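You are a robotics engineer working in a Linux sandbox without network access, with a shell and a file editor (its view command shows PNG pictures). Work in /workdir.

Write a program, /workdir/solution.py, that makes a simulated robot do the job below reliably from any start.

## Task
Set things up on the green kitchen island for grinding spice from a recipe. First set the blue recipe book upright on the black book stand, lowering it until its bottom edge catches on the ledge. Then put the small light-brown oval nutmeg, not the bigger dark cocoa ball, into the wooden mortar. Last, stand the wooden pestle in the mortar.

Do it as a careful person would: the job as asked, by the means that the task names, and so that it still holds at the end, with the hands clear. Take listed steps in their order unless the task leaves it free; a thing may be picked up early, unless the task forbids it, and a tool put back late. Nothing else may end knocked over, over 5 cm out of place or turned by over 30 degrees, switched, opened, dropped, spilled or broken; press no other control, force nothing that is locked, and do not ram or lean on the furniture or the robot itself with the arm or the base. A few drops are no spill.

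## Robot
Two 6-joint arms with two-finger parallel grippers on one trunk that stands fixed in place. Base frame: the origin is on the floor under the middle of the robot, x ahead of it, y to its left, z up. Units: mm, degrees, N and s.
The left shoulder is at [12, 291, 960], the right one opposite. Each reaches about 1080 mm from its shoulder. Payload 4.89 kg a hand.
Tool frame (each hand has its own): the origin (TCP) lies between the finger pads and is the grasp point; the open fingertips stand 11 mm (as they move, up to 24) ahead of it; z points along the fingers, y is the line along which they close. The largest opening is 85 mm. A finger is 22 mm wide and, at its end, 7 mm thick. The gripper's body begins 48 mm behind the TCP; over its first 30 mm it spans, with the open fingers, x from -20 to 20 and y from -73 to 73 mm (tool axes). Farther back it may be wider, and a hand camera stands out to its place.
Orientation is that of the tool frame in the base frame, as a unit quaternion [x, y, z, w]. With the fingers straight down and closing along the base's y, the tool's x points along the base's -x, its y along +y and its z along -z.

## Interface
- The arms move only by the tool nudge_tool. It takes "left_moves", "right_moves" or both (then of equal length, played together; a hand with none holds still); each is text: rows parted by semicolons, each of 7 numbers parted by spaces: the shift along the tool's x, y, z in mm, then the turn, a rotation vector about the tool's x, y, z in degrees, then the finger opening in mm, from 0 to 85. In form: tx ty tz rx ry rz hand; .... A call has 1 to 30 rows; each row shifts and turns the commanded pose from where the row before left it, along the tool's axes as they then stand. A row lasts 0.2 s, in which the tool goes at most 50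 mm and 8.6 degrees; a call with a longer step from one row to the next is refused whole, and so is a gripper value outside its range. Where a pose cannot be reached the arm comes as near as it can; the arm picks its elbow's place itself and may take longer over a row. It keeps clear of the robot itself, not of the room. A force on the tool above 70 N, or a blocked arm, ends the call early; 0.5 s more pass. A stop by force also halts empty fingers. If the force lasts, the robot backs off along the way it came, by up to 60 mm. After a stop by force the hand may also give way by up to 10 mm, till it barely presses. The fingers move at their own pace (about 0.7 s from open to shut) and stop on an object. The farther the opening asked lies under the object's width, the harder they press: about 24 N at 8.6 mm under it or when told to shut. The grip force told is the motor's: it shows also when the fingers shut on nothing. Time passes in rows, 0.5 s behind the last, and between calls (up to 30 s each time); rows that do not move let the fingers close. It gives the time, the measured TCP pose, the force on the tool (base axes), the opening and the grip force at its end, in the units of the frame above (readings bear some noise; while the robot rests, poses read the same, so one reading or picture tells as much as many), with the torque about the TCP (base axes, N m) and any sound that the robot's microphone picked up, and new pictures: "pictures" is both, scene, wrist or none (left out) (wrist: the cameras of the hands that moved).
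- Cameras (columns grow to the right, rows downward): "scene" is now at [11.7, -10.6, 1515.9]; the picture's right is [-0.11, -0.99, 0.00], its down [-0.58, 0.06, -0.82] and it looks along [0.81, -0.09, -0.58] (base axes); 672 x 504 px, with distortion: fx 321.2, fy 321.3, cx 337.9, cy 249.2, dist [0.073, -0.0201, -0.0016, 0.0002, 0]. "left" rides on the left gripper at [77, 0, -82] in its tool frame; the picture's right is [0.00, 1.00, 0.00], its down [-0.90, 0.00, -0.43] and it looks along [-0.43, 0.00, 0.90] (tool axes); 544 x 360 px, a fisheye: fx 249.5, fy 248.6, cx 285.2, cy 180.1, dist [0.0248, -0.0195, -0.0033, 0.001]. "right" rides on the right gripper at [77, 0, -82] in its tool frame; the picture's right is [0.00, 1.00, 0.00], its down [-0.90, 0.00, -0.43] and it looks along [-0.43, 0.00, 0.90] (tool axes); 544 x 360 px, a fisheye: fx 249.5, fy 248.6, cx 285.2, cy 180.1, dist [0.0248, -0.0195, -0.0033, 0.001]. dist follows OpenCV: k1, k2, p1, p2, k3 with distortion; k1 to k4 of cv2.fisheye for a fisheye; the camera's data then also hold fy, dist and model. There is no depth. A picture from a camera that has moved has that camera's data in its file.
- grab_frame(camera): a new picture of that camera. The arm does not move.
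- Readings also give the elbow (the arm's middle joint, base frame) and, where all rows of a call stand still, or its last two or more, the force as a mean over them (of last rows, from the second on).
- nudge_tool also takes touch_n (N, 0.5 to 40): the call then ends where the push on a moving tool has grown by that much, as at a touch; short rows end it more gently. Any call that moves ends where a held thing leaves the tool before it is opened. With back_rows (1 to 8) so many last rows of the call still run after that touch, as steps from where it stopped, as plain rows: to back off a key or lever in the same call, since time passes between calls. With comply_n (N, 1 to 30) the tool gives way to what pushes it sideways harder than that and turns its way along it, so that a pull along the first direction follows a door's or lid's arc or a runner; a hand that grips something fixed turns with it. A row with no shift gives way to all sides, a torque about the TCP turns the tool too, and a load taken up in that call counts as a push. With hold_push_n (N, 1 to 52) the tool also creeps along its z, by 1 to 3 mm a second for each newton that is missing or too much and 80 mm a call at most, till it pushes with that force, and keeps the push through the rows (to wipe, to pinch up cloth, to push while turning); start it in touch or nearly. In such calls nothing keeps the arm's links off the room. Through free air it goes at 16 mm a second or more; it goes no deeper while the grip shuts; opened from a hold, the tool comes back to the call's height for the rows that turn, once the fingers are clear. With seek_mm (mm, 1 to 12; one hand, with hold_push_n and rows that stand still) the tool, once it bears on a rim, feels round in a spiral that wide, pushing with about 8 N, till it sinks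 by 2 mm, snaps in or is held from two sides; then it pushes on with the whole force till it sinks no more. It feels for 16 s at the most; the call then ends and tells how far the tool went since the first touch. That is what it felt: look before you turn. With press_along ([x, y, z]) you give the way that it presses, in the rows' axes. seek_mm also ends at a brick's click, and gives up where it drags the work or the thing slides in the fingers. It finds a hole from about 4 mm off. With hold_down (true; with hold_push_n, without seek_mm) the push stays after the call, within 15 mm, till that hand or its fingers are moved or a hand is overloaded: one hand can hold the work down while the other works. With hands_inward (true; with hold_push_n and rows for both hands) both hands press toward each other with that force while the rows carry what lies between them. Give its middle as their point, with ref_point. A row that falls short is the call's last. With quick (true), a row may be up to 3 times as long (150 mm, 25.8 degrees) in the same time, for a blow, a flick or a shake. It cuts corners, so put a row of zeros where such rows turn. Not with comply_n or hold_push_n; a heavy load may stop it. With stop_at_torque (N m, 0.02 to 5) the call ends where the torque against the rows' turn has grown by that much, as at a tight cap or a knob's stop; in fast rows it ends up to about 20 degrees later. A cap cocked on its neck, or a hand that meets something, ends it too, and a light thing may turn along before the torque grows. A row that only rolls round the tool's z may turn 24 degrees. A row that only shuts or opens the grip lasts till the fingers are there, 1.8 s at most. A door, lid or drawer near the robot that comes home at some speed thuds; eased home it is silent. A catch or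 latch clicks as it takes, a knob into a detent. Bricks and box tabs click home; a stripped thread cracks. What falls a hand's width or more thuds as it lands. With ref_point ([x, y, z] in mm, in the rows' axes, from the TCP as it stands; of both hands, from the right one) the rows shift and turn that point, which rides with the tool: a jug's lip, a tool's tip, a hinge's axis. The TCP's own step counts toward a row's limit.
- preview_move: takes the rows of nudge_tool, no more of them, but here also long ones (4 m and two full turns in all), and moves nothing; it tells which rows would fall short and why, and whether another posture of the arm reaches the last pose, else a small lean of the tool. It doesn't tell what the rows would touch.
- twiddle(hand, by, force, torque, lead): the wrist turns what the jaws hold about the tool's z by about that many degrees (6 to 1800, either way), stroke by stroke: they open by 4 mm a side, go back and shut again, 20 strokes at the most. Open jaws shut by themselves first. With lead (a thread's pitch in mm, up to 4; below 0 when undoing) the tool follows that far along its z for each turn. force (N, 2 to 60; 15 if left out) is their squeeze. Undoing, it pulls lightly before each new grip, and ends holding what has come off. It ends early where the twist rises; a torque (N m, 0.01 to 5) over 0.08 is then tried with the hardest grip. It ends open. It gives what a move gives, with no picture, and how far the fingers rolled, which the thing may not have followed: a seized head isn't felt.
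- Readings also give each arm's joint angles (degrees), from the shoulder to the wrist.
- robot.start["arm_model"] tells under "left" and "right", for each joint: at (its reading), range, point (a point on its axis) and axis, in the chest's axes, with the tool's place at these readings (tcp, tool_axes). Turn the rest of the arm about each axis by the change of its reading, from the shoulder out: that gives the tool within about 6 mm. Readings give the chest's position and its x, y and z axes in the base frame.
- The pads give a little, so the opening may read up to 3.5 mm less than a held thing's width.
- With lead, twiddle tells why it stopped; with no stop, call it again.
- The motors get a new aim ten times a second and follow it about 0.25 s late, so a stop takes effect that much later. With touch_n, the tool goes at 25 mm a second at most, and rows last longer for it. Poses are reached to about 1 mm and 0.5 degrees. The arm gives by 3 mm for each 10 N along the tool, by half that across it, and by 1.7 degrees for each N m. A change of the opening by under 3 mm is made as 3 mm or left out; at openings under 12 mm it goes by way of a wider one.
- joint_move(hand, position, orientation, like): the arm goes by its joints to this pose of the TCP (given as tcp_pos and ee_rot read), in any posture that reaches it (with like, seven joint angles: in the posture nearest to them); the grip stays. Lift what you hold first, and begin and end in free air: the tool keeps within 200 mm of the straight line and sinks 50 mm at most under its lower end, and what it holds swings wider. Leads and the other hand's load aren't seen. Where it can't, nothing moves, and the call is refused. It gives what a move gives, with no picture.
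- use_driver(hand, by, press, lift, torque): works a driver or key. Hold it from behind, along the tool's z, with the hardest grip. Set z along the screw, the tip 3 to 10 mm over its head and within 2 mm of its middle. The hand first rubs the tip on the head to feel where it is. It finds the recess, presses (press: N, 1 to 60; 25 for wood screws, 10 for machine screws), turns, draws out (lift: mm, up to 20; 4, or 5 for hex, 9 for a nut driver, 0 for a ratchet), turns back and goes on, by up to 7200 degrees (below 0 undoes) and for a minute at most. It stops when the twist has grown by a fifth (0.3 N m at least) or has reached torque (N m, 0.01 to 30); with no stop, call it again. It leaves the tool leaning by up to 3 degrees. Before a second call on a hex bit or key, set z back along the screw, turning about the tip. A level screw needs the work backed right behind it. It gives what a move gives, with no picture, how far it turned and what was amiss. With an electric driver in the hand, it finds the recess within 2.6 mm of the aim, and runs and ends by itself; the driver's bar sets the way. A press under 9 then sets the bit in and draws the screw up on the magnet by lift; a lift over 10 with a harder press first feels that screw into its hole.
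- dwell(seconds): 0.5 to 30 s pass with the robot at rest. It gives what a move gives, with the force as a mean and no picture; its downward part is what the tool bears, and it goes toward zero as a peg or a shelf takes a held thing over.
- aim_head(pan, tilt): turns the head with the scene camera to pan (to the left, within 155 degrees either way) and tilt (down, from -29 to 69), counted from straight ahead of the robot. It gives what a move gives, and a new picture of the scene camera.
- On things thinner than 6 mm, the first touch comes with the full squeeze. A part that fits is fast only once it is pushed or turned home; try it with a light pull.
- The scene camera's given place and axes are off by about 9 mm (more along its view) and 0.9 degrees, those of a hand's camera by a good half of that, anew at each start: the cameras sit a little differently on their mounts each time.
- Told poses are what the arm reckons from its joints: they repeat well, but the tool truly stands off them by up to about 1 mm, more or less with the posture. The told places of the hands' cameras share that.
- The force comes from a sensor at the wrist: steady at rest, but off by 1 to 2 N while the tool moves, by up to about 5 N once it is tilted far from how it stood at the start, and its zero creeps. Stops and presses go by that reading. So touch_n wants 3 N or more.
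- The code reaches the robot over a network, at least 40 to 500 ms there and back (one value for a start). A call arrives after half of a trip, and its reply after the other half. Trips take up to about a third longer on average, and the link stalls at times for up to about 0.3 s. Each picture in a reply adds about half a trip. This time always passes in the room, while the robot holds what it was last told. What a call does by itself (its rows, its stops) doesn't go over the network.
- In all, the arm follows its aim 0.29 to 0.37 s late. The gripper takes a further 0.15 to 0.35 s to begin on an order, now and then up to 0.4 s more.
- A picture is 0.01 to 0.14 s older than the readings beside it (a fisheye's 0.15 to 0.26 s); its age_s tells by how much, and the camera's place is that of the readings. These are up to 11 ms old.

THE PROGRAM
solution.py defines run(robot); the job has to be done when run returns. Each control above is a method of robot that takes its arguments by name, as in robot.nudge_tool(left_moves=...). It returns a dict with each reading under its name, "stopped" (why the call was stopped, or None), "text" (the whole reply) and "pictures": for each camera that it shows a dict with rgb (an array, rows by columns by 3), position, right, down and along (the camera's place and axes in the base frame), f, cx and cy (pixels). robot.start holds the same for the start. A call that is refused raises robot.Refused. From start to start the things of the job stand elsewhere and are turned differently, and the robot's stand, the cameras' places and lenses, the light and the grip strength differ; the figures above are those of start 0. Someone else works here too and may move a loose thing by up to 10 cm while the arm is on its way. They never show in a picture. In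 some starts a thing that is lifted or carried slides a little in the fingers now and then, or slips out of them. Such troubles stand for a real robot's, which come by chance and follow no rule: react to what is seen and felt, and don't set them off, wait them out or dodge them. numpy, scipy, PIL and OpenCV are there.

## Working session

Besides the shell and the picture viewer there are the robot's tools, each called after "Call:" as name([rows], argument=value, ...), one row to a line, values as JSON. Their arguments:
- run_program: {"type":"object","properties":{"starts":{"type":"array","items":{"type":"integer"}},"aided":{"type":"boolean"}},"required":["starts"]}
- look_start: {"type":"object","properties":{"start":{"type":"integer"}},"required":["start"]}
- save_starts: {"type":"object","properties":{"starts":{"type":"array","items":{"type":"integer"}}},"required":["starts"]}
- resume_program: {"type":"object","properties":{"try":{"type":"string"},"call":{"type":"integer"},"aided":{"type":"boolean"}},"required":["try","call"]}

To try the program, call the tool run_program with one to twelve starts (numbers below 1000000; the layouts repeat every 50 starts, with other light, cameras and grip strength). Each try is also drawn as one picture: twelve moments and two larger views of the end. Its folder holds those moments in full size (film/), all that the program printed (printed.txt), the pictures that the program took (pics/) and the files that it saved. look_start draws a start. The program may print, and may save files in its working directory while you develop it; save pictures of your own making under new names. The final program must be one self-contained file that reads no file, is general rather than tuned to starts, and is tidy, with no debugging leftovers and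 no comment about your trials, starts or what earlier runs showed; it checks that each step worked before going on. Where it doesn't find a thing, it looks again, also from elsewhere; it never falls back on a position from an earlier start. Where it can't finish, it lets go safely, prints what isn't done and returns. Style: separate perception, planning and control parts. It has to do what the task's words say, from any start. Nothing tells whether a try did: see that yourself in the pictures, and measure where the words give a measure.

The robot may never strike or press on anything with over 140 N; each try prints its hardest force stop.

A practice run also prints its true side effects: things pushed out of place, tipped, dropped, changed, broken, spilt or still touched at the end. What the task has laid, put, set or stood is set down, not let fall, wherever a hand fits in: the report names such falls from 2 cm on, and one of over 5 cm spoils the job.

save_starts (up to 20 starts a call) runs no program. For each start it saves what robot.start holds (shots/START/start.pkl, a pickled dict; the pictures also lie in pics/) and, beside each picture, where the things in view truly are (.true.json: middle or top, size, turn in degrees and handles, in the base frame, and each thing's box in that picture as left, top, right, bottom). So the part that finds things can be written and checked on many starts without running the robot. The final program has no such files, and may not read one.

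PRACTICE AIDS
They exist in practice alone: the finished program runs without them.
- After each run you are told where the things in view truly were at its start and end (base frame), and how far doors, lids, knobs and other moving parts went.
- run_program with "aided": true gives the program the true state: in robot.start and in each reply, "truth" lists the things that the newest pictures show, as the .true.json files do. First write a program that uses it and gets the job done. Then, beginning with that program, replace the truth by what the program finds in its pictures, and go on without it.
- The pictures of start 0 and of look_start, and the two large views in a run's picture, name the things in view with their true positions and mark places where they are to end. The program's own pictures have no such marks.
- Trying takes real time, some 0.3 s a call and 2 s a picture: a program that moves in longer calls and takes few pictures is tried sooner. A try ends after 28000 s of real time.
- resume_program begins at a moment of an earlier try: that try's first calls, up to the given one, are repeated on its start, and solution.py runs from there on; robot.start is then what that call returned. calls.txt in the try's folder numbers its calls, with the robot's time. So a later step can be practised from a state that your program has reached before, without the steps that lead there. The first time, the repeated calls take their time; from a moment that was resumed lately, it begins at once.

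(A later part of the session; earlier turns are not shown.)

```bash
cd /workdir; cat src/30_shapes.py src/40_views.py src/50_fit.py
```

```text
# =============================================================================
# Models of the things
# =============================================================================

class Solid:
    """A convex piece of one colour, with points spread along its edges."""

    def __init__(self, corners, colour):
        hull = ConvexHull(corners)
        self.colour = colour
        self.planes = np.unique(hull.equations.round(5), axis=0)
        samples = []
        for face, neighbours in enumerate(hull.neighbors):
            for k, other in enumerate(neighbours):
                one, two = hull.equations[[face, other], :3]
                if other > face and one @ two < 0.9999:
                    a, b = corners[np.delete(hull.simplices[face], k)]
                    count = max(1, round(norm(b - a) / 8))
                    samples += [(a + (b - a) * (i + 0.5) / count, unit(b - a), one, two) for i in range(count)]
        self.samples = np.array(samples)

    def beyond(self, point):
        return np.max(self.planes[:, :3] @ point + self.planes[:, 3])

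    def depth(self, eye, rays):
        """How far along each ray from the eye the piece begins."""
        closing = rays @ self.planes[:, :3].T + 1e-12
        crossing = -(self.planes[:, :3] @ eye + self.planes[:, 3]) / closing
        enter = np.where(closing < 0, crossing, -np.inf).max(axis=1)
        leave = np.where(closing > 0, crossing, np.inf).min(axis=1)
        return np.where((enter < leave) & (leave > 0), enter, np.inf)


class Shape:
    """Convex pieces that give a thing's outline; subclasses add distances and a cover of balls."""

    def __init__(self, solids, low, high):
        self.solids = solids
        self.colours = np.array([solid.colour for solid in solids] + [''])
        self.samples = np.vstack([solid.samples for solid in solids])
        self.owners = np.concatenate([[solid.colour] * len(solid.samples) for solid in solids])
        self.middle, self.radius = (low + high) / 2, norm(high - low) / 2

    @cached_property
    def marks(self):
        """Points in the thing and just outside it, each with a colour that speaks for or against it."""
        random = np.random.default_rng(0)
        inner, outer = [], []
        for solid in (solid for solid in self.solids if solid.colour != 'paper'):
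            points, _, one, two = np.moveaxis(solid.samples, 1, 0)
            deeper = points + (points.mean(axis=0) - points) * random.uniform(0.1, 0.6, (len(points), 1))
            inner += [(point, solid.colour) for point in deeper]
            outer += [(point, solid.colour) for point in points + 16 * unit(one + two)
                      if min(other.beyond(point) for other in self.solids) > 9]
        inner, outer = ([group[i] for i in random.permutation(len(group))[:50]] for group in (inner, outer))
        return [(point, colour, weight / len(group))
                for group, own, bare in ((inner, 1, -0.3), (outer, -0.5, 0.5)) for point, colour in group
                for colour, weight in ((colour, own), ('table', bare))]

    def colour_along(self, eye, points):
        depths = np.array([solid.depth(eye, points - eye) for solid in self.solids])
        return self.colours[np.where(np.isfinite(depths).any(axis=0), depths.argmin(axis=0), -1)]

    def outline(self, eye, width):
        """Edge points that part two colours as seen from the eye, their outward ways and inner colours."""
        points, along, one, two = np.moveaxis(self.samples, 1, 0)
        rays = points - eye
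        rim = dot(rays, one) * dot(rays, two) < 0
        points, colours = points[rim], self.owners[rim]
        outward = unit(np.cross(along[rim], rays[rim]))
        outward *= np.sign(dot(outward, (one + two)[rim]))[:, None]
        aside = outward * width * norm(rays[rim])[:, None]
        inner, outer = np.split(self.colour_along(eye, np.vstack([points - aside, points + aside / 4])), 2)
        keep = (inner == colours) & (outer != colours)
        return points[keep], outward[keep], colours[keep]


class Boxes(Shape):
    """A thing made of boxes, each given as (colour, low corner, high corner, pose)."""

    def __init__(self, *boxes, cover=None):
        self.boxes = [(inverse(placed @ shift(np.add(low, high) / 2)), np.subtract(high, low) / 2)
                      for _, low, high, placed in boxes]
        corners = [apply(placed, list(itertools.product(*zip(low, high)))) for _, low, high, placed in boxes]
        super().__init__([Solid(points, box[0]) for points, box in zip(corners, boxes)],
                         np.min(corners, axis=(0, 1)), np.max(corners, axis=(0, 1)))
        self.cover = cover

    def distance(self, points):
        beyond = np.array([abs(apply(back, points)) - half for back, half in self.boxes])
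        return (norm(np.maximum(beyond, 0)) + np.minimum(beyond.max(axis=-1), 0)).min(axis=0)


class Turned(Shape):
    """A thing that is round about its z axis; profiles are lists of (z, radius)."""

    MARGIN = 100

    def __init__(self, colour, outside, hollow=(), facets=24, seen=None):
        circle = np.array([heading(360 * i / facets) for i in range(facets)])
        rings = [circle * radius + Z * z for z, radius in seen or outside]
        self.outside = np.array(outside, float)
        widest = self.outside[:, 1].max()
        super().__init__([Solid(np.vstack(pair), colour) for pair in zip(rings, rings[1:])],
                         np.array([-widest, -widest, outside[0][0]]), np.array([widest, widest, outside[-1][0]]))
        stations = np.linspace(outside[1][0], outside[-2][0], 12)
        self.cover = balls(stations[:, None] * Z, np.interp(stations, *self.outside.T))
        self.first = outside[0][0] - self.MARGIN
        size = np.ptp(np.vstack([self.outside, (0, 0)]), axis=0).astype(int) + 2 * self.MARGIN
        z, radius = np.indices(size) + np.array([self.first, 0])[:, None, None]
        solid = radius <= np.interp(z, *self.outside.T, left=-1, right=-1)
        if hollow:
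            solid &= radius > np.interp(z, *np.transpose(hollow), left=-1)
        self.field = ndimage.distance_transform_edt(~solid) - ndimage.distance_transform_edt(solid) + solid

    def distance(self, points):
        index = np.stack([points[..., 2] - self.first, norm(points[..., :2])])
        return ndimage.map_coordinates(self.field, index, order=1, mode='nearest')


BOOK_HALF = np.array([80.0, 8.0, 115.0])
BOOK = Boxes(('blue', (-80, -8, -115), (80, -7.6, 69), pose()),
             ('band', (-80, -8, 69), (80, -7.6, 115), pose()),
             ('paper', (-80, -7.6, -115), (80, 8, 115), pose()),
             cover=balls(lattice(np.linspace(-73, 73, 7), [0], np.linspace(-108, 108, 10)), 8))

LEDGE_TOP, LIP_FACE = 8.0, -55.0
STAND = Boxes(('black', (-90, -60, 0), (90, 60, LEDGE_TOP), pose()),
              ('black', (-90, -60, 0), (90, LIP_FACE, 24), pose()),
              ('black', (-85, 0, 0), (85, 4, 202), shift(0, -12.2, LEDGE_TOP) @ turn(X, -18)))

MORTAR_FLOOR, MORTAR_RIM = 35.0, 105.0
MORTAR = Turned('wood', [(0, 59), (8, 61), (18, 60), (28, 46), (36, 46), (48, 59), (62, 66), (78, 71), (MORTAR_RIM, 72)],
                hollow=[(32, 38), (48, 47), (70, 56), (MORTAR_RIM, 59)])

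PESTLE = Turned('wood', [(-100, 14), (-90, 22), (-48, 20), (3, 13.6), (68, 12.6), (91, 17), (100, 8)], facets=12)

NUTMEG = Turned('tan', [(-14.5, 2), (-12, 6), (-7, 9), (0, 10.3), (7, 9), (12, 6), (14.5, 2)], facets=12)

# The pot is known by its dark opening; a collar stands for its handles, whichever way they point.
POT = Turned('black', [(0, 110), (20, 126), (121, 128), (122, 176), (150, 176), (151, 130), (160, 130)],
             hollow=[(4, 105), (20, 120), (160, 121)], facets=48, seen=[(159, 124.5), (160, 125)])


def on_ledge(lean, skew=0, aside=0, inset=0):
    """The book's pose in the stand's frame, with its bottom edge on the ledge, so far behind the lip."""
    inset += BOOK_HALF[0] * math.sin(math.radians(abs(skew))) + 2 * BOOK_HALF[1] * math.cos(math.radians(lean))
    return (shift(aside, LIP_FACE + inset, LEDGE_TOP) @ turn(Z, skew) @ turn(X, -lean)
            @ shift(0, -BOOK_HALF[1], BOOK_HALF[2]))


def in_pot(bearing, lean):
    """The book's pose in the pot's frame, leaning on the rim; with a lean below zero its cover faces down."""
    slope = math.radians(abs(lean))
    offset = 91 - 156 * math.tan(slope) - BOOK_HALF[1] / math.cos(slope)
    return (turn(Z, bearing) @ shift(0, offset, 4) @ turn(X, -abs(lean)) @ shift(0, 0, BOOK_HALF[2] + 8 * math.tan(slope))
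            @ turn(Z, 180 * (lean < 0)))


def on_floor(bearing, radius, tilt=0, spin=0):
    """The nutmeg's pose in the mortar's frame, lying off the floor's middle."""
    return turn(Z, bearing) @ shift(radius, 0, MORTAR_FLOOR + 16) @ turn(Y, -tilt) @ turn(Z, spin) @ frame(X, Z)


def on_foot(bearing, radius, lean=0):
    """The pestle's pose in the mortar's frame, standing off the floor's middle and leaning outward."""
    return turn(Z, bearing) @ shift(radius, 0, MORTAR_FLOOR) @ turn(Y, lean) @ shift(0, 0, 100 + lean / 5)
# =============================================================================
# Perception: pictures
# =============================================================================

def ramp(value, zero, one):
    return np.clip((value - zero) / (one - zero), 0, 1)


def pick(image, pixels):
    """Interpolated values of an image at pixels; zero outside it."""
    flat = pixels.reshape(-1, 2).astype(np.float32)
    rows = np.pad(flat, ((0, -len(flat) % 256 + 256), (0, 0))).reshape(-1, 256, 2)
    values = cv2.remap(image, rows, None, cv2.INTER_LINEAR).reshape((-1,) + image.shape[2:])
    return values[:len(flat)].reshape(pixels.shape[:-1] + image.shape[2:])


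class Camera:
    """What belongs to one camera: its lens, the error of its mount and the table's colour in it."""

    def __init__(self, picture):
        self.fisheye = picture['model'] == 'fisheye'
        self.focal = np.array([picture['f'], picture['fy']])
        self.centre = np.array([picture['cx'], picture['cy']])
        self.distortion = np.array(picture['dist'])
        self.correction = pose()
        self.table_colour = None

    def project(self, points):
        k, depth = self.distortion, points[..., 2]
        if self.fisheye:
            radius = norm(points[..., :2]) + 1e-9
            slant = np.minimum(np.arctan2(radius, depth), 1.5)
            bent = slant * np.polyval([*k[3::-1], 1], slant ** 2)
            return points[..., :2] * (bent / radius)[..., None] * self.focal + self.centre
        x, y = np.clip(np.moveaxis(points[..., :2], -1, 0) / np.maximum(depth, 1e-3), -1.5, 1.5)
        r2 = x * x + y * y
        gain = 1 + r2 * (k[0] + r2 * (k[1] + r2 * k[4]))
        bent = [x * gain + 2 * k[2] * x * y + k[3] * (r2 + 2 * x * x),
                y * gain + 2 * k[3] * x * y + k[2] * (r2 + 2 * y * y)]
        return np.stack(bent, axis=-1) * self.focal + self.centre


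class View:
    """One picture, with the robot's body as it stood when the picture was taken."""

    def __init__(self, picture, camera, body):
        self.camera, self.body = camera, body
        self.rgb = picture['rgb'].astype(np.float32)
        self.told = frame(picture['along'], np.array(picture['right'], float), picture['position'])
        self.smooth = cv2.GaussianBlur(np.sqrt(self.rgb), (0, 0), 0.7)
        logs = np.log(cv2.GaussianBlur(self.rgb, (0, 0), 0.9) + 8)
        self.tints = np.dstack([logs[..., 0] - logs[..., 1], logs[..., 2] - logs[..., 1], logs[..., 1]])
        self.inside = np.zeros(self.rgb.shape[:2], np.float32)
        self.inside[3:-3, 3:-3] = 1
        if camera.fisheye:
            self.inside *= norm(lattice(*map(range, self.inside.shape)) - camera.centre[::-1]) < 262

    @property
    def placed(self):
        return self.told @ self.camera.correction

    @property
    def eye(self):
        return self.placed[:3, 3]

    def project(self, points):
        return self.camera.project(apply(inverse(self.placed), points))

    @cached_property
    def colours(self):
        """For each pixel, from 0 to 1, how well it shows each colour."""
        red, blue, light = np.moveaxis(self.tints - self.camera.table_colour, -1, 0)
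        shade = ramp(light, -0.3, -1.3)
        table = ramp(np.hypot(red - 0.03 * shade, blue - 0.05 * shade), 0.12, 0.07) * ramp(light, -1.6, -1.2)
        wood = ramp(red, 0.17, 0.33) * ramp(blue, 0.4, 0.25) * ramp(blue, -0.6, -0.4)
        dull = ramp(red, 0.48, 0.33) * ramp(blue, 0.55, 0.4)
        grey = dull * (1 - table) * ramp(blue, -0.1, 0)
        return {'table': table,
                'wood': wood,
                'tan': wood * ramp(blue, 0.12, 0.04) * ramp(blue, -0.35, -0.2) * np.interp(light, (-1.3, -0.5), (0.35, 1)),
                'blue': ramp(blue - red, 0.3, 0.5),
                'band': ramp(blue, -0.08, -0.17) * ramp(red, 0.3, 0.2),
                'paper': grey * ramp(light, -0.9, 0.1),
                'black': dull * (1 - 0.6 * table) * ramp(light, -0.1, -0.7)}

    @cached_property
    def nearness(self):
        """For each pixel, one over the distance to the robot's own body; zero where that is not in view."""
        near = np.zeros_like(self.inside)
        circle = np.array([heading(a) for a in range(0, 360, 45)])
        for *centre, radius in sorted(carried(inverse(self.placed), self.body), key=lambda ball: ball[3] - norm(ball[:3])):
            if centre[2] > radius:
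                ring = apply(frame(centre, X + Y, centre), circle * (radius + 2))
                cv2.fillConvexPoly(near, self.camera.project(ring).round().astype(np.int32), 1 / (norm(centre) - radius))
        return near

    @cached_property
    def uncovered(self):
        return self.inside * (self.nearness == 0)

    def shows(self, points):
        """Which of the points lie in the picture and are not behind the robot's body."""
        pixels = self.project(points)
        return (pick(self.inside, pixels) > 0.99) & (pick(self.nearness, pixels) * (norm(points - self.eye) + 10) < 1)


def learn_table_colour(views):
    spots = lattice(range(450, 1000, 15), range(-500, 500, 15), [TABLE]).reshape(-1, 3)
    tints = np.vstack([pick(view.tints, view.project(spots)) for view in views])
    green = (tints[:, 0] < 0.1) & (tints[:, 1] < -0.1) & (tints[:, 2] > 3.3)
    if green.sum() < 100:
        raise Trouble('the green table top is not in view')
    views[0].camera.table_colour = np.median(tints[green], axis=0)


# =============================================================================
# Perception: fitting models to pictures
# =============================================================================

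REACHES = (16, 12, 8, 4, 2.5, 2.5)
NEAREST = 30.0


@dataclass
class Sighting:
    """A fitted pose, the share of its visible outline that the pictures bear out, and that outline's size."""
    placed: np.ndarray
    support: float
    seen: int

    @property
    def rating(self):
        return self.support * self.seen / (self.seen + 20)


def trace(view, points, outward, inner, reach, finest=0.9):
    """Looks for the edge next to each outline point.

    inner(pixels) tells how well pixels show the inner colour. Gives the normals of the planes through
    the eye and each edge, scaled to pixels, the edges' offsets and how clear they are. A pixel
    counts as no smaller than finest mm, as the models are no truer than that.
    """
    scale = np.maximum(norm(points - view.eye) / view.camera.focal[0], finest)
    offsets = np.arange(-reach - 3.5, reach + 3.6, 0.5)
    pixels = view.project(points[:, None] + outward[:, None] * (scale[:, None] * offsets)[..., None])
    colour = pick(view.smooth, pixels)
    step = (colour[:, 4:] - colour[:, :-4])[:, 4:-4]
    strength = np.sqrt(dot(step, step) + 6 * (step[..., 0] - step[..., 1]) ** 2)
    match = ndimage.uniform_filter1d(inner(pixels), 5, axis=1)
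    contrast = (match[:, :-8] - match[:, 8:])[:, 2:-2]
    offsets = offsets[6:-6]
    merit = strength * np.clip(contrast, 0.05, 0.5) * (1 - 0.4 * (offsets / reach) ** 2)
    rows, best = np.arange(len(points)), merit.argmax(axis=1).clip(1, len(offsets) - 2)
    before, peak, after = (strength[rows, best + i] for i in (-1, 0, 1))
    found = offsets[best] + 0.25 * np.clip((after - before) / np.maximum(2 * peak - before - after, 1e-3), -2, 2)
    clear = ramp(peak, 0.4, 1.2) * (0.2 + 0.8 * ramp(contrast[rows, best], 0, 0.4)) * (abs(found) < reach)
    rays = unit(points + outward * (scale * found)[:, None] - view.eye)
    return (outward - rays * dot(outward, rays)[:, None]) / scale[:, None], found, clear


def solve_pose(guess, spread, measure, reaches):
    """The pose that best lays an outline on its edges, within the given spread about the guess.

    measure(pose, reach) gives the outline points and what trace() gives for them.
    """
    six, spread = np.zeros(6), np.maximum(spread, 1e-3)
    for reach in reaches:
        placed = guess @ twist(six)
        points, normals, found, clear = measure(placed, reach)
        if len(points) < 6:
            return Sighting(guess, 0.0, len(points))
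        normals = normals @ placed[:3, :3]
        slopes = np.c_[normals, np.radians(np.cross(apply(inverse(placed), points), normals))]
        change = np.zeros(6)
        for tolerance in np.geomspace(reach, 0.25 * reach, 5):
            weights = clear / (1 + ((found - slopes @ change) / tolerance) ** 2) / 4
            change = np.linalg.solve(slopes.T * weights @ slopes + np.diag(spread ** -2),
                                     slopes.T * weights @ found - six / spread ** 2)
        six += change
    support = np.mean(clear * ramp(abs(found - slopes @ change), 2, 1))
    return Sighting(guess @ twist(six), float(support), len(points))


def hidden(points, eyes, things, way=1):
    """Which of the points one of the things hides from each eye; with way -1, which have one behind them."""
    rays = (eyes[..., None, :] - points)[..., None, :]
    steps = np.arange(10, min(norm(rays).max(initial=0), 600) + 1, 7)
    sight = points[:, None] + way * unit(rays) * np.minimum(steps, norm(rays))[..., None]
    result = np.zeros(rays.shape[:-2], bool)
    for thing in things:
        result |= thing.distance(sight, 4).min(axis=-1, initial=4) < 3
    return result


def visible_outline(shape, placed, view, others):
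    """The outline points that are not too near, not hidden and not lost against a thing of the same colour."""
    points, outward, colours = shape.outline(apply(inverse(placed), view.eye), 2 / view.camera.focal[0])
    points, outward = apply(placed, points), outward @ placed[:3, :3].T
    keep = view.shows(points) & (norm(points - view.eye) > NEAREST)
    keep[keep] = ~hidden(points[keep], view.eye, others)
    alike = [other for other in others if other.shape.colours[0] == shape.colours[0]]
    keep[keep] = ~hidden(points[keep], view.eye, alike, -1)
    return points[keep], outward[keep], colours[keep]


def colour_match(view, colours, pixels):
    match = np.zeros(pixels.shape[:-1])
    for name in set(colours):
        match[colours == name] = pick(view.colours[name], pixels[colours == name])
    return match


def align(shape, guess, spread, views, others, reaches, axes):
    """Refines a guessed pose on the edges in the pictures; spread counts along and about the given axes."""
    offset = inverse(axes) @ guess

    def measure(placed, reach):
        parts = []
        for view in views:
            points, outward, colours = visible_outline(shape, placed @ offset, view, others)
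            parts.append((points, *trace(view, points, outward, lambda at: colour_match(view, colours, at), reach)))
        return [np.concatenate(column) for column in zip(*parts)]

    sighting = solve_pose(axes, spread, measure, reaches)
    sighting.placed = sighting.placed @ offset
    return sighting


def speckled_side(mortar, view, others):
    """Points from the middle of the mortar's floor to where peppercorns lie; the longer, the surer."""
    spots = lattice(range(-44, 45), range(-44, 45), [MORTAR_FLOOR + 2])[:, :, 0]
    points, floor = apply(mortar.placed, spots), norm(spots[..., :2]) < 33
    shown = floor & view.shows(points)
    shown[shown] = ~hidden(points[shown], view.eye, [mortar, *others])
    if shown.sum() < 0.6 * floor.sum():
        return np.zeros(3)
    pits = cv2.morphologyEx(pick(view.tints, view.project(points))[..., 2], cv2.MORPH_BLACKHAT,
                            cv2.getStructuringElement(cv2.MORPH_ELLIPSE, (9, 9)))[shown]
    pits = np.minimum(pits / (pits.mean() + 1e-3), 3)
    return (pits - pits.mean()) @ spots[shown] / floor.sum() * (300 / norm(view.eye - mortar.centre)) ** 4


MOUNT_SPREAD = np.array([16, 16, 32, 0.9, 0.9, 0.9])
FINGER_EDGES = (
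    ((10.77, 47.67, 6.54), (10.77, 44.42, 6.54), 4), ((8.77, 42.92, 10.53), (-8.77, 42.92, 10.53), 8),
    ((-10.77, 42.52, 5), (-10.77, 42.52, -24), 12), ((10.77, 49.17, -2), (10.77, 49.17, 6), 4),
    ((12.05, 70.53, -66), (12.05, 72.99, -47), 12), ((16.94, 27.86, -52), (16.94, 19.3, -62), 10),
    ((16.94, 33.16, -64), (16.94, 39.11, -57), 5), ((7.59, 68, -35), (7.59, 63, -33.72), 3),
    ((9.98, 15, -49.46), (9.98, 9, -49.46), 5))


def calibrate(views, tool):
    """Finds how a hand camera truly sits, from the edges of its open fingers in the mean of its pictures.

    tool is the hand's pose in the last of the views.
    """
    camera, mount = views[-1].camera, inverse(tool) @ views[-1].told
    camera.correction = pose()
    mean = View({'rgb': np.mean([view.rgb for view in views], axis=0), 'position': (0, 0, 0), 'along': Z, 'right': X},
                camera, None)
    points, outward = [], []
    for (a, b, count), side in itertools.product(FINGER_EDGES, (1, -1)):
        a, b = apply(inverse(mount), np.array([a, b]) * [1, side, 1])
        points += [a + (b - a) * (i + 0.5) / count for i in range(count)]
        outward += [side * unit(np.cross(a, b))] * count
    points, outward = np.array(points), np.array(outward)
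    dark = ramp(mean.tints[..., 2], np.median(mean.tints[..., 2]), 3.0)

    def merits(shifts):
        inner, outer = (camera.project((points + outward * aside)[::2] + shifts[:, None]) for aside in (-0.9, 0.9))
        contrast = np.clip(pick(dark, inner) - pick(dark, outer), -0.1, 0.25) * (pick(dark, inner) > 0.2)
        return np.sum(pick(mean.inside, inner) * pick(mean.inside, outer) * (contrast - 0.05), axis=1)

    def measure(placed, reach):
        at = apply(placed, points)
        keep = pick(mean.inside, camera.project(at)) > 0.99
        return at[keep], *trace(mean, at[keep], outward[keep], lambda pixels: 3 * pick(dark, pixels), reach, 0)

    trials = lattice(range(-15, 16), range(-15, 16), range(-26, 27, 2)).reshape(31, -1, 3)
    guess = shift(trials.reshape(-1, 3)[np.argmax([merits(row) for row in trials])])
    camera.correction = inverse(solve_pose(guess, MOUNT_SPREAD, measure, (4, 3, 2, 2)).placed)
```

```bash
cd /workdir; cat src/60_world.py src/70_errands.py
```

```text
# =============================================================================
# Perception: the things and the room between them
# =============================================================================

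CELL = 8.0
CORNER = np.array([300.0, -680.0, TABLE + CELL / 2])
CELLS = (112, 176, 20)
NEAR = 130.0
FAIR, CLEAR = 0.4, 0.62


def cell_centres(layer):
    return CORNER + CELL * lattice(range(CELLS[0]), range(CELLS[1]), [layer])[:, :, 0]


class Thing:
    """A shape, where it was last seen, and the ways in which it can lie.

    rests are its poses on the table, over the base frame's origin, and seats its poses in the frame of
    the host that it is to end on. spread and freedom tell how far a fit may leave the former and the latter.
    A large thing can pivot in the fingers, and is not easily mistaken; it is astray while it is seen to be gone.
    """

    def __init__(self, name, shape, rests, spread, host=None, seats=(), freedom=None):
        self.name, self.shape, self.rests, self.spread = name, shape, rests, spread
        self.host, self.seats, self.freedom = host, np.array(seats), freedom
        self.large = shape.radius > 50
        self.placed, self.evidence = None, 0
        self.sure = self.charted = self.astray = False

    def seen_at(self, sighting):
        """Moves the thing to a sighting; one that differs little is averaged with those before it."""
        change = difference(self.placed, sighting.placed)
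        steady = norm(change[:3]) < 6.5 and norm(change[3:]) < 4
        self.evidence = sighting.seen + steady * min(self.evidence, 300)
        self.placed = self.placed @ twist(change * sighting.seen / self.evidence)

    def near_host(self, within):
        return self.host is not None and norm((self.centre - self.host.centre)[:2]) < within

    @property
    def centre(self):
        return apply(self.placed, self.shape.middle)

    def distance(self, points, limit):
        """The distance from each point to the thing; limit where it is surely farther."""
        result = np.full(points.shape[:-1], float(limit))
        near = norm(points - self.centre) < self.shape.radius + limit
        result[near] = self.shape.distance(apply(inverse(self.placed), points[near]))
        return result


def rough_poses(thing, views, allowed):
    """Yields poses on the table in which the pictures show the thing's colours in its shape, best first."""

    @cache
    def layer(colour, index):
        """How well a layer of cells shows a colour: in any view for the table, else in the near ones."""
        cells = cell_centres(index)
        pixels = [view.project(cells) for view in views]
        shown = np.array([pick(view.uncovered, at) for view, at in zip(views, pixels)])
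        match = shown * [pick(view.colours[colour], at) for view, at in zip(views, pixels)]
        near = np.array([(450 / np.maximum(norm(cells - view.eye), 350)) ** 3 for view in views])
        mean = np.sum(near * match, axis=0) / (np.sum(near * shown, axis=0) + 0.3)
        return np.pad(match.max(axis=0) if colour == 'table' else mean, border)

    border = math.ceil(2 * thing.shape.radius / CELL) + 4
    scores = np.zeros((len(thing.rests),) + CELLS[:2], np.float32)
    points = np.array([mark[0] for mark in thing.shape.marks])
    for score, rest in zip(scores, thing.rests):
        cells = np.round((apply(rest, points) - Z * CORNER[2]) / CELL).astype(int) + [border, border, 0]
        for (i, j, k), (_, colour, weight) in zip(cells, thing.shape.marks):
            score += weight * layer(colour, max(k, 0))[i:i + CELLS[0], j:j + CELLS[1]]
    scores[:, ~allowed] = -1
    while True:
        best, i, j = np.unravel_index(scores.argmax(), scores.shape)
        yield shift(CORNER[:2] + CELL * np.array([i, j]), 0) @ thing.rests[best]
        alike = [norm(difference(thing.rests[best], rest)[3:]) < 40 for rest in thing.rests]
        scores[alike, max(i - 4, 0):i + 5, max(j - 4, 0):j + 5] = -1


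class Clutter:
    """The room over the table through which no picture has seen the bare top."""

    def __init__(self):
        self.top = np.zeros(CELLS[:2], np.uint8)
        self.full = np.ones(CELLS, bool)
        self._field = None

    def carve(self, view):
        bare = view.colours['table'] * view.uncovered
        self.top |= pick(bare, view.project(cell_centres(0))) > 0.7
        cells = np.argwhere(self.full)
        self.full[tuple(cells[pick(bare, view.project(CORNER + CELL * cells)) > 0.7].T)] = False
        self._field = None

    def leave_out(self, thing):
        """Drops the cells of a thing that has a model of its own."""
        cells = np.argwhere(self.full)
        points = CORNER + CELL * cells
        own = np.any([thing.distance(points - Z * drop, 20) < 14 for drop in range(0, 260, 20)], axis=0)
        self.full[tuple(cells[own].T)] = False
        self._field = None

    def table(self):
        """The spots that belong to the table top."""
        seen = np.argwhere(ndimage.binary_opening(self.top, iterations=2))[:, ::-1].astype(np.int32)
        if not len(seen):
            return np.ones(CELLS[:2], bool)
        corners = cv2.boxPoints(cv2.minAreaRect(seen)).round().astype(np.int32)
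        return cv2.fillConvexPoly(np.zeros_like(self.top), corners, 1) > 0

    def bare(self, points):
        """Whether the bare top has been seen under each point."""
        index = np.moveaxis((points - CORNER)[..., :2] / CELL, -1, 0)
        return ndimage.map_coordinates(self.top, index, order=0) > 0

    def heights(self):
        """How many cells high the clutter stands on each spot of the table; a lid may float over clear glass."""
        full = self.full & ndimage.binary_erosion(self.table(), iterations=2, border_value=1)[..., None]
        standing = ndimage.binary_opening(full[..., :5].any(axis=-1), np.ones((2, 2)))
        full &= ndimage.binary_dilation(standing, iterations=3)[..., None]
        labels, _ = ndimage.label(full)
        full &= np.isin(labels, labels[standing])
        return np.max(full * np.arange(1, CELLS[2] + 1), axis=-1)

    def distance(self, points):
        if self._field is None:
            empty = np.arange(CELLS[2] + 14) >= self.heights()[..., None]
            self._field = CELL * (ndimage.distance_transform_edt(empty) - ndimage.distance_transform_edt(~empty)
                                  + np.where(empty, -0.5, 0.5))
        index = np.moveaxis((points - CORNER) / CELL, -1, 0)
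        return ndimage.map_coordinates(self._field, index, order=1, cval=200)


class World:
    """All that is known of the things and of the clutter round them."""

    def __init__(self):
        yaws, bearings = range(0, 360, 15), range(0, 360, 30)
        on_table = shift(0, 0, TABLE)
        self.stand = Thing('book stand', STAND, [turn(Z, yaw) @ on_table for yaw in yaws], (40, 40, 0.3, 0, 0, 20))
        self.mortar = Thing('mortar', MORTAR, [on_table], (40, 40, 0.3, 0, 0, 0))
        self.pot = Thing('pot', POT, [on_table], (40, 40, 0.3, 0, 0, 0))
        self.book = Thing(
            'recipe book', BOOK,
            [turn(Z, yaw) @ shift(0, 0, TABLE + 4) @ turn(X, -lean) @ shift(0, -8, 115)
             for yaw in yaws for lean in (15, 30, 45, 65, 90)], (30, 30, 30, 20, 10, 20),
            self.stand, [on_ledge(24.5, 0, aside) for aside in (0, -25, 25)] + [on_ledge(18, inset=26)],
            (20, 20, 10, 10, 10, 10))
        self.pestle = Thing(
            'pestle', PESTLE, [frame(heading(yaw), Z, Z * (TABLE + 20.5)) for yaw in yaws], (0.5, 40, 40, 20, 0.5, 0),
            self.mortar, [on_foot(bearing, *way) for bearing in bearings for way in ((21, 0), (15, 22), (-38, 52))],
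            (20, 20, 6, 20, 20, 0))
        self.nutmeg = Thing(
            'nutmeg', NUTMEG, [frame(heading(yaw), Z, Z * (TABLE + 10.3)) for yaw in range(0, 180, 45)],
            (0.2, 40, 40, 90, 0, 0),
            self.mortar, [on_floor(bearing, 22) for bearing in bearings] + [on_floor(0, 0)], (2, 20, 20, 60, 0, 0))
        self.things = (self.mortar, self.stand, self.pot, self.book, self.pestle, self.nutmeg)
        self.clutter = Clutter()
        self.peppercorns = np.zeros(3)

    def known(self, *but):
        return [thing for thing in self.things if thing.placed is not None and thing not in but]

    def fit(self, thing, guesses, views, spread, axes=None):
        """The best sighting that one of the guessed poses leads to."""

        def refine(guess, reaches):
            nearest = sorted(views, key=lambda view: norm(view.eye - apply(guess, thing.shape.middle)))[:6]
            return align(thing.shape, guess, spread, nearest, self.known(thing, self.nutmeg), reaches,
                         guess if axes is None else axes)

        if len(guesses) > 2:
            rough = sorted((refine(guess, REACHES[:4]) for guess in guesses), key=lambda sighting: -sighting.rating)
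            guesses = [sighting.placed for sighting in rough[:2]]
        return max((refine(guess, REACHES) for guess in guesses), key=lambda sighting: sighting.rating)

    def search(self, thing, views, within=np.inf):
        """The best sighting of the thing on the table, anywhere or near where it was."""
        spots = cell_centres(1)
        allowed = self.clutter.table()
        if np.isfinite(within):
            allowed &= norm((spots - thing.centre)[..., :2]) < within
        if thing.charted:
            allowed &= self.clutter.distance(spots) > 0
        if thing is not self.book:
            for other in self.known(thing, self.nutmeg):
                allowed &= other.distance(spots, 10) > 5
        guesses, sightings = rough_poses(thing, views, allowed), []
        while len(sightings) < 4 and not any(sighting.rating > CLEAR for sighting in sightings):
            sighting = self.fit(thing, list(itertools.islice(guesses, 8)), views, thing.spread)
            if thing.charted and self.clutter.distance(apply(sighting.placed, [thing.shape.middle])) < 0:
                sighting.support = 0.0
            sightings.append(sighting)
        return max(sightings, key=lambda sighting: sighting.rating)

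    def _settle(self, thing, sighting, views, least=FAIR):
        """Takes a sighting as true if the pictures bear it out; what sits on the thing has moved with it."""
        thing.sure = sighting.rating > least
        if not thing.sure:
            return False
        if thing.charted and norm((sighting.placed - thing.placed)[:3, 3]) > 8:
            for guest in self.known():
                if guest.host is thing and guest.sure and guest.near_host(60):
                    guest.placed = sighting.placed @ inverse(thing.placed) @ guest.placed
        thing.seen_at(sighting)
        if not thing.charted:
            self.clutter.leave_out(thing)
            thing.charted = True
        if self.mortar in (thing, thing.host):
            self.peppercorns = 0.8 * self.peppercorns + sum(speckled_side(self.mortar, view, [self.pestle]) for view in views)
        return True

    def chart(self, views):
        """Finds all things, and the clutter, in the pictures of a survey."""
        for view in views:
            self.clutter.carve(view)
        for thing in self.things:
            thing.placed = self.search(thing, views).placed
        for thing in self.things:
            self._settle(thing, self.fit(thing, [thing.placed], views, thing.spread), views)

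    def locate(self, thing, views, within=NEAR, least=FAIR):
        """Looks for the thing where it was, on its host and on the table near by; tells whether it is found.

        It takes better evidence to believe that the thing has moved than that it has not.
        """
        stayed = self.fit(thing, [thing.placed], views, thing.freedom if thing.near_host(70) else thing.spread)
        rivals = [(stayed, 0)]
        if stayed.rating < CLEAR:
            rivals.append((self.search(thing, views, within), 0.16))
            if thing.near_host(within + 50):
                rivals.append((self.fit(thing, thing.host.placed @ thing.seats, views, thing.freedom), 0.05))
        best, doubt = max(rivals, key=lambda rival: rival[0].rating - rival[1])
        found = self._settle(thing, best, views, least + doubt * (0.4 if thing.large else 1))
        thing.astray = thing.large and not found and stayed.support < 0.3 and stayed.seen > 50
        return found

    def follow(self, hand, views, least=FAIR):
        """Finds how the held thing has slid and turned between the finger pads; tells whether the views show it."""
        thing, tool = hand.load, hand.tool
        firm, loose = (1.5, 0.7, 1.5, 0.7, 0.7, 0.7), (12, 0.7, 12, 0.7, 12, 0.7)
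        sightings = [self.fit(thing, [tool @ hand.hold], views, spread, tool) for spread in (firm, loose)]
        if max(sighting.rating for sighting in sightings) < CLEAR:
            guesses = [shift(-drop * Z) @ tool @ turn(Y, swing) @ hand.hold
                       for drop in (0, 20, 40) for swing in range(-56, 57, 8)]
            sightings.append(self.fit(thing, guesses, views, loose, tool))
        doubts = np.array([0, 0.5, 0.8][:len(sightings)]) / math.sqrt(sightings[0].seen + 10)
        best = sightings[np.argmax([sighting.rating for sighting in sightings] - doubts)]
        if best.rating > least:
            thing.placed, hand.hold = best.placed, inverse(tool) @ best.placed
        return best.rating > least
# =============================================================================
# Planning: the three errands
# =============================================================================

@dataclass
class Options:
    """Poses to choose from, cheapest first."""
    poses: np.ndarray
    costs: np.ndarray

    @classmethod
    def of(cls, pairs):
        return cls(*map(np.array, zip(*sorted(pairs, key=lambda pair: pair[1]))))


class Errand:
    """Bringing one thing to its host.

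    grasps are tool poses in the thing's frame and goals() are poses of the thing. The thing comes to a
    goal in a straight line from hover, an offset in its own frame, and may touch down so many mm early or
    late and so many degrees askew; with no late, it is let go at the goal without touching. The fingers come in opened to one of wide,
    are told the squeezes until they press, read between narrow and broad while they hold, and open to release.
    Goals that cost more than bearable call for another grasp. misses are the tool poses of grasps that failed,
    and snags the places where the thing touched too early.
    """
    can_pass = False
    swing, bearable, shortfall = np.inf, 1000, 7

    def __init__(self, world, thing):
        self.world, self.thing, self.target = world, thing, thing.host
        self.grasps = Options.of(self._grasps())
        self.origin, self.misses, self.snags, self.releases = None, [], [], 0

    def relative(self, thing):
        return inverse(self.target.placed) @ thing.placed

    def goals(self):
        return Options.of((self.target.placed @ seat, cost) for seat, cost in self._seats())

    def is_down(self, goal):
        return dot(apply(inverse(goal), self.thing.placed[:3, 3]), unit(self.hover)) < self.early

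    def is_true(self, goal):
        """Whether the held thing points the way it should."""
        return angle(self.thing.placed[:3, 2], goal[:3, 2]) < self.askew


class BookErrand(Errand):
    words = 'the recipe book on the stand'
    wide, squeezes, narrow, broad, release = (40, 26), (0,), 10, 21, 25
    hover, lift, late, askew = 32 * Z, 170, 14, 8
    can_pass = True
    swing, bearable, shortfall = 70, 80, 14

    def __init__(self, world):
        super().__init__(world, world.book)

    def _grasps(self):
        spots = [(across, depth) for across in (-62, -46, -24, 0, 24, 46, 62) for depth in (13, 21, 31, 42)]
        spots += [(across, depth) for across in (-44, 44) for depth in (65, 110)]
        ways = list(itertools.product(spots, range(-90, 91, 15)))
        ways += [((68 * end, depth), -slant * end) for end in (1, -1) for depth in (13, 21, 31) for slant in (64, 70, 76)]
        for ((across, depth), slant), side in itertools.product(ways, (1, -1)):
            z = turn(Y, -slant)[:3, :3] @ -Z
            tool = frame(z, side * np.cross(Y, z), (across, 0, BOOK_HALF[2] - depth))
            if np.min(BOOK.distance(apply(tool, PALM[:, :3])) - PALM[:, 3]) > 5:
                shallow = np.interp(depth, (13, 21, 31, 42), (36, 18, 7, 0))
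                yield tool, shallow + np.interp(abs(across), (0, 46, 62, 68), (0, 2, 6, 16))

    def _seats(self):
        """Square and in the middle of the ledge; askew and off the middle only where the reach is short."""
        ways = [(lean, 0, 0) for lean in (21, 18, 15, 12)]
        ways += [(lean, skew * way, aside * end) for way in (1, -1) for end in (1, -1)
                 for lean, skew, aside in ((21, 0, 12), (18, 4, 12), (14, 8, 12), (16, 9, 16), (16, 9, 26))]
        for lean, skew, aside in dict.fromkeys(ways):
            seat = on_ledge(lean, skew, aside, 1.5)
            snagged = min(sum(norm(seat[:3, 3] - snag) < 2 for snag in self.snags), 2)
            yield seat, 0.8 * (21 - lean) + 4 * abs(skew) + abs(aside) + 30 * (abs(skew) > 8) + 12 * snagged

    @property
    def early(self):
        """If the book keeps touching early, it may slide the last bit once its edge is behind the lip."""
        return 8 if len(self.snags) < 3 else 18

    def done(self):
        book = self.relative(self.thing)
        corners = apply(book, BOOK_HALF * [(-1, 1, -1), (1, 1, -1)])
        seated = np.all((corners[:, 1] > LIP_FACE + 5) & (corners[:, 1] < 0) & (abs(corners[:, 2] - LEDGE_TOP) < 9))
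        return seated and abs(book[0, 3]) < 35 and angle(book[:3, 2], turn(X, -22)[:3, 2]) < 9 and book[1, 1] > 0


class NutmegErrand(Errand):
    words = 'the nutmeg in the mortar'
    wide, squeezes, narrow, broad, release = (46, 34), (24, 20.5, 17.5), 18, 26, 33
    hover, lift, early, late, askew = 100 * X, 120, 12, None, 180

    def __init__(self, world):
        super().__init__(world, world.nutmeg)

    def _grasps(self):
        for spin, skew, pitch, roll, back in itertools.product((0, 180), (0, -15, 15, -30, 30), (0, -15, 15, -30, 30),
                                                               (0, -12, 12), (16, 18, 20)):
            tool = turn(X, spin + skew) @ turn(Y, pitch) @ turn(Z, roll) @ frame(-X, Z, back * X)
            yield tool, 0.5 * abs(skew) + 0.3 * abs(pitch) + 0.8 * abs(roll) + 3 * (back - 16)

    def _seats(self):
        """Near the wall and among the peppercorns, which leaves the bare floor to the pestle."""
        for bearing, radius, tilt, spin in itertools.product(range(0, 360, 30), (21, 17, 12), (0, 6, 12, 19), (0, 180)):
            astray = angle(heading(bearing), self.world.peppercorns)
            yield on_floor(bearing, radius, tilt, spin), 2 * (21 - radius) + 0.2 * abs(tilt - 12) + 0.2 * astray

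    def done(self):
        at = self.relative(self.thing)[:3, 3]
        return norm(at[:2]) < 45 and at[2] > MORTAR_FLOOR


class PestleErrand(Errand):
    words = 'the pestle in the mortar'
    wide, squeezes, narrow, broad, release = (50, 38), (0,), 22, 32, 62
    hover, lift, early, late, askew = 92 * Z, 120, 9, 14, 3.5

    def __init__(self, world):
        super().__init__(world, world.pestle)

    def _grasps(self):
        rolls = sorted({*range(-180, 180, 30), -20, -10, 10, 20})
        for along, pitch, roll, back, side in itertools.product((3, 18, 35, 55), (0, 15, 30, 45), rolls, (7, 11), (1, -1)):
            tool = shift(0, 0, along) @ turn(Z, roll) @ turn(Y, -pitch) @ frame(-X, side * Z, back * X)
            yield tool, 0.3 * abs(along - 15) + 0.1 * abs(pitch - 30) + 0.2 * min(abs(roll), 30) + back - 7

    def _seats(self):
        """Upright on the bare part of the floor, clear of the nutmeg."""
        taken = np.array([self.relative(self.world.nutmeg)[:3, 3], *self.snags]) * [1, 1, 0]
        bearing = max(range(0, 360, 10), key=lambda bearing: angle(heading(bearing), self.world.peppercorns)
                      - np.sum(6 * np.maximum(33 - norm(22 * heading(bearing) - taken), 0)))
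        for spin in range(0, 360, 15):
            yield on_foot(bearing, 22) @ turn(Z, spin), 0

    def done(self):
        """It is to stand on its foot; if it has tipped over several times, leaning on the rim will do."""
        pestle = self.relative(self.thing)
        foot, lean = apply(pestle, -100 * Z), angle(pestle[:3, 2], Z)
        return norm(foot[:2]) < 50 and foot[2] < MORTAR_FLOOR + 30 and lean < (12, 12, 12, 40, 40, 60)[min(self.releases, 5)]
```

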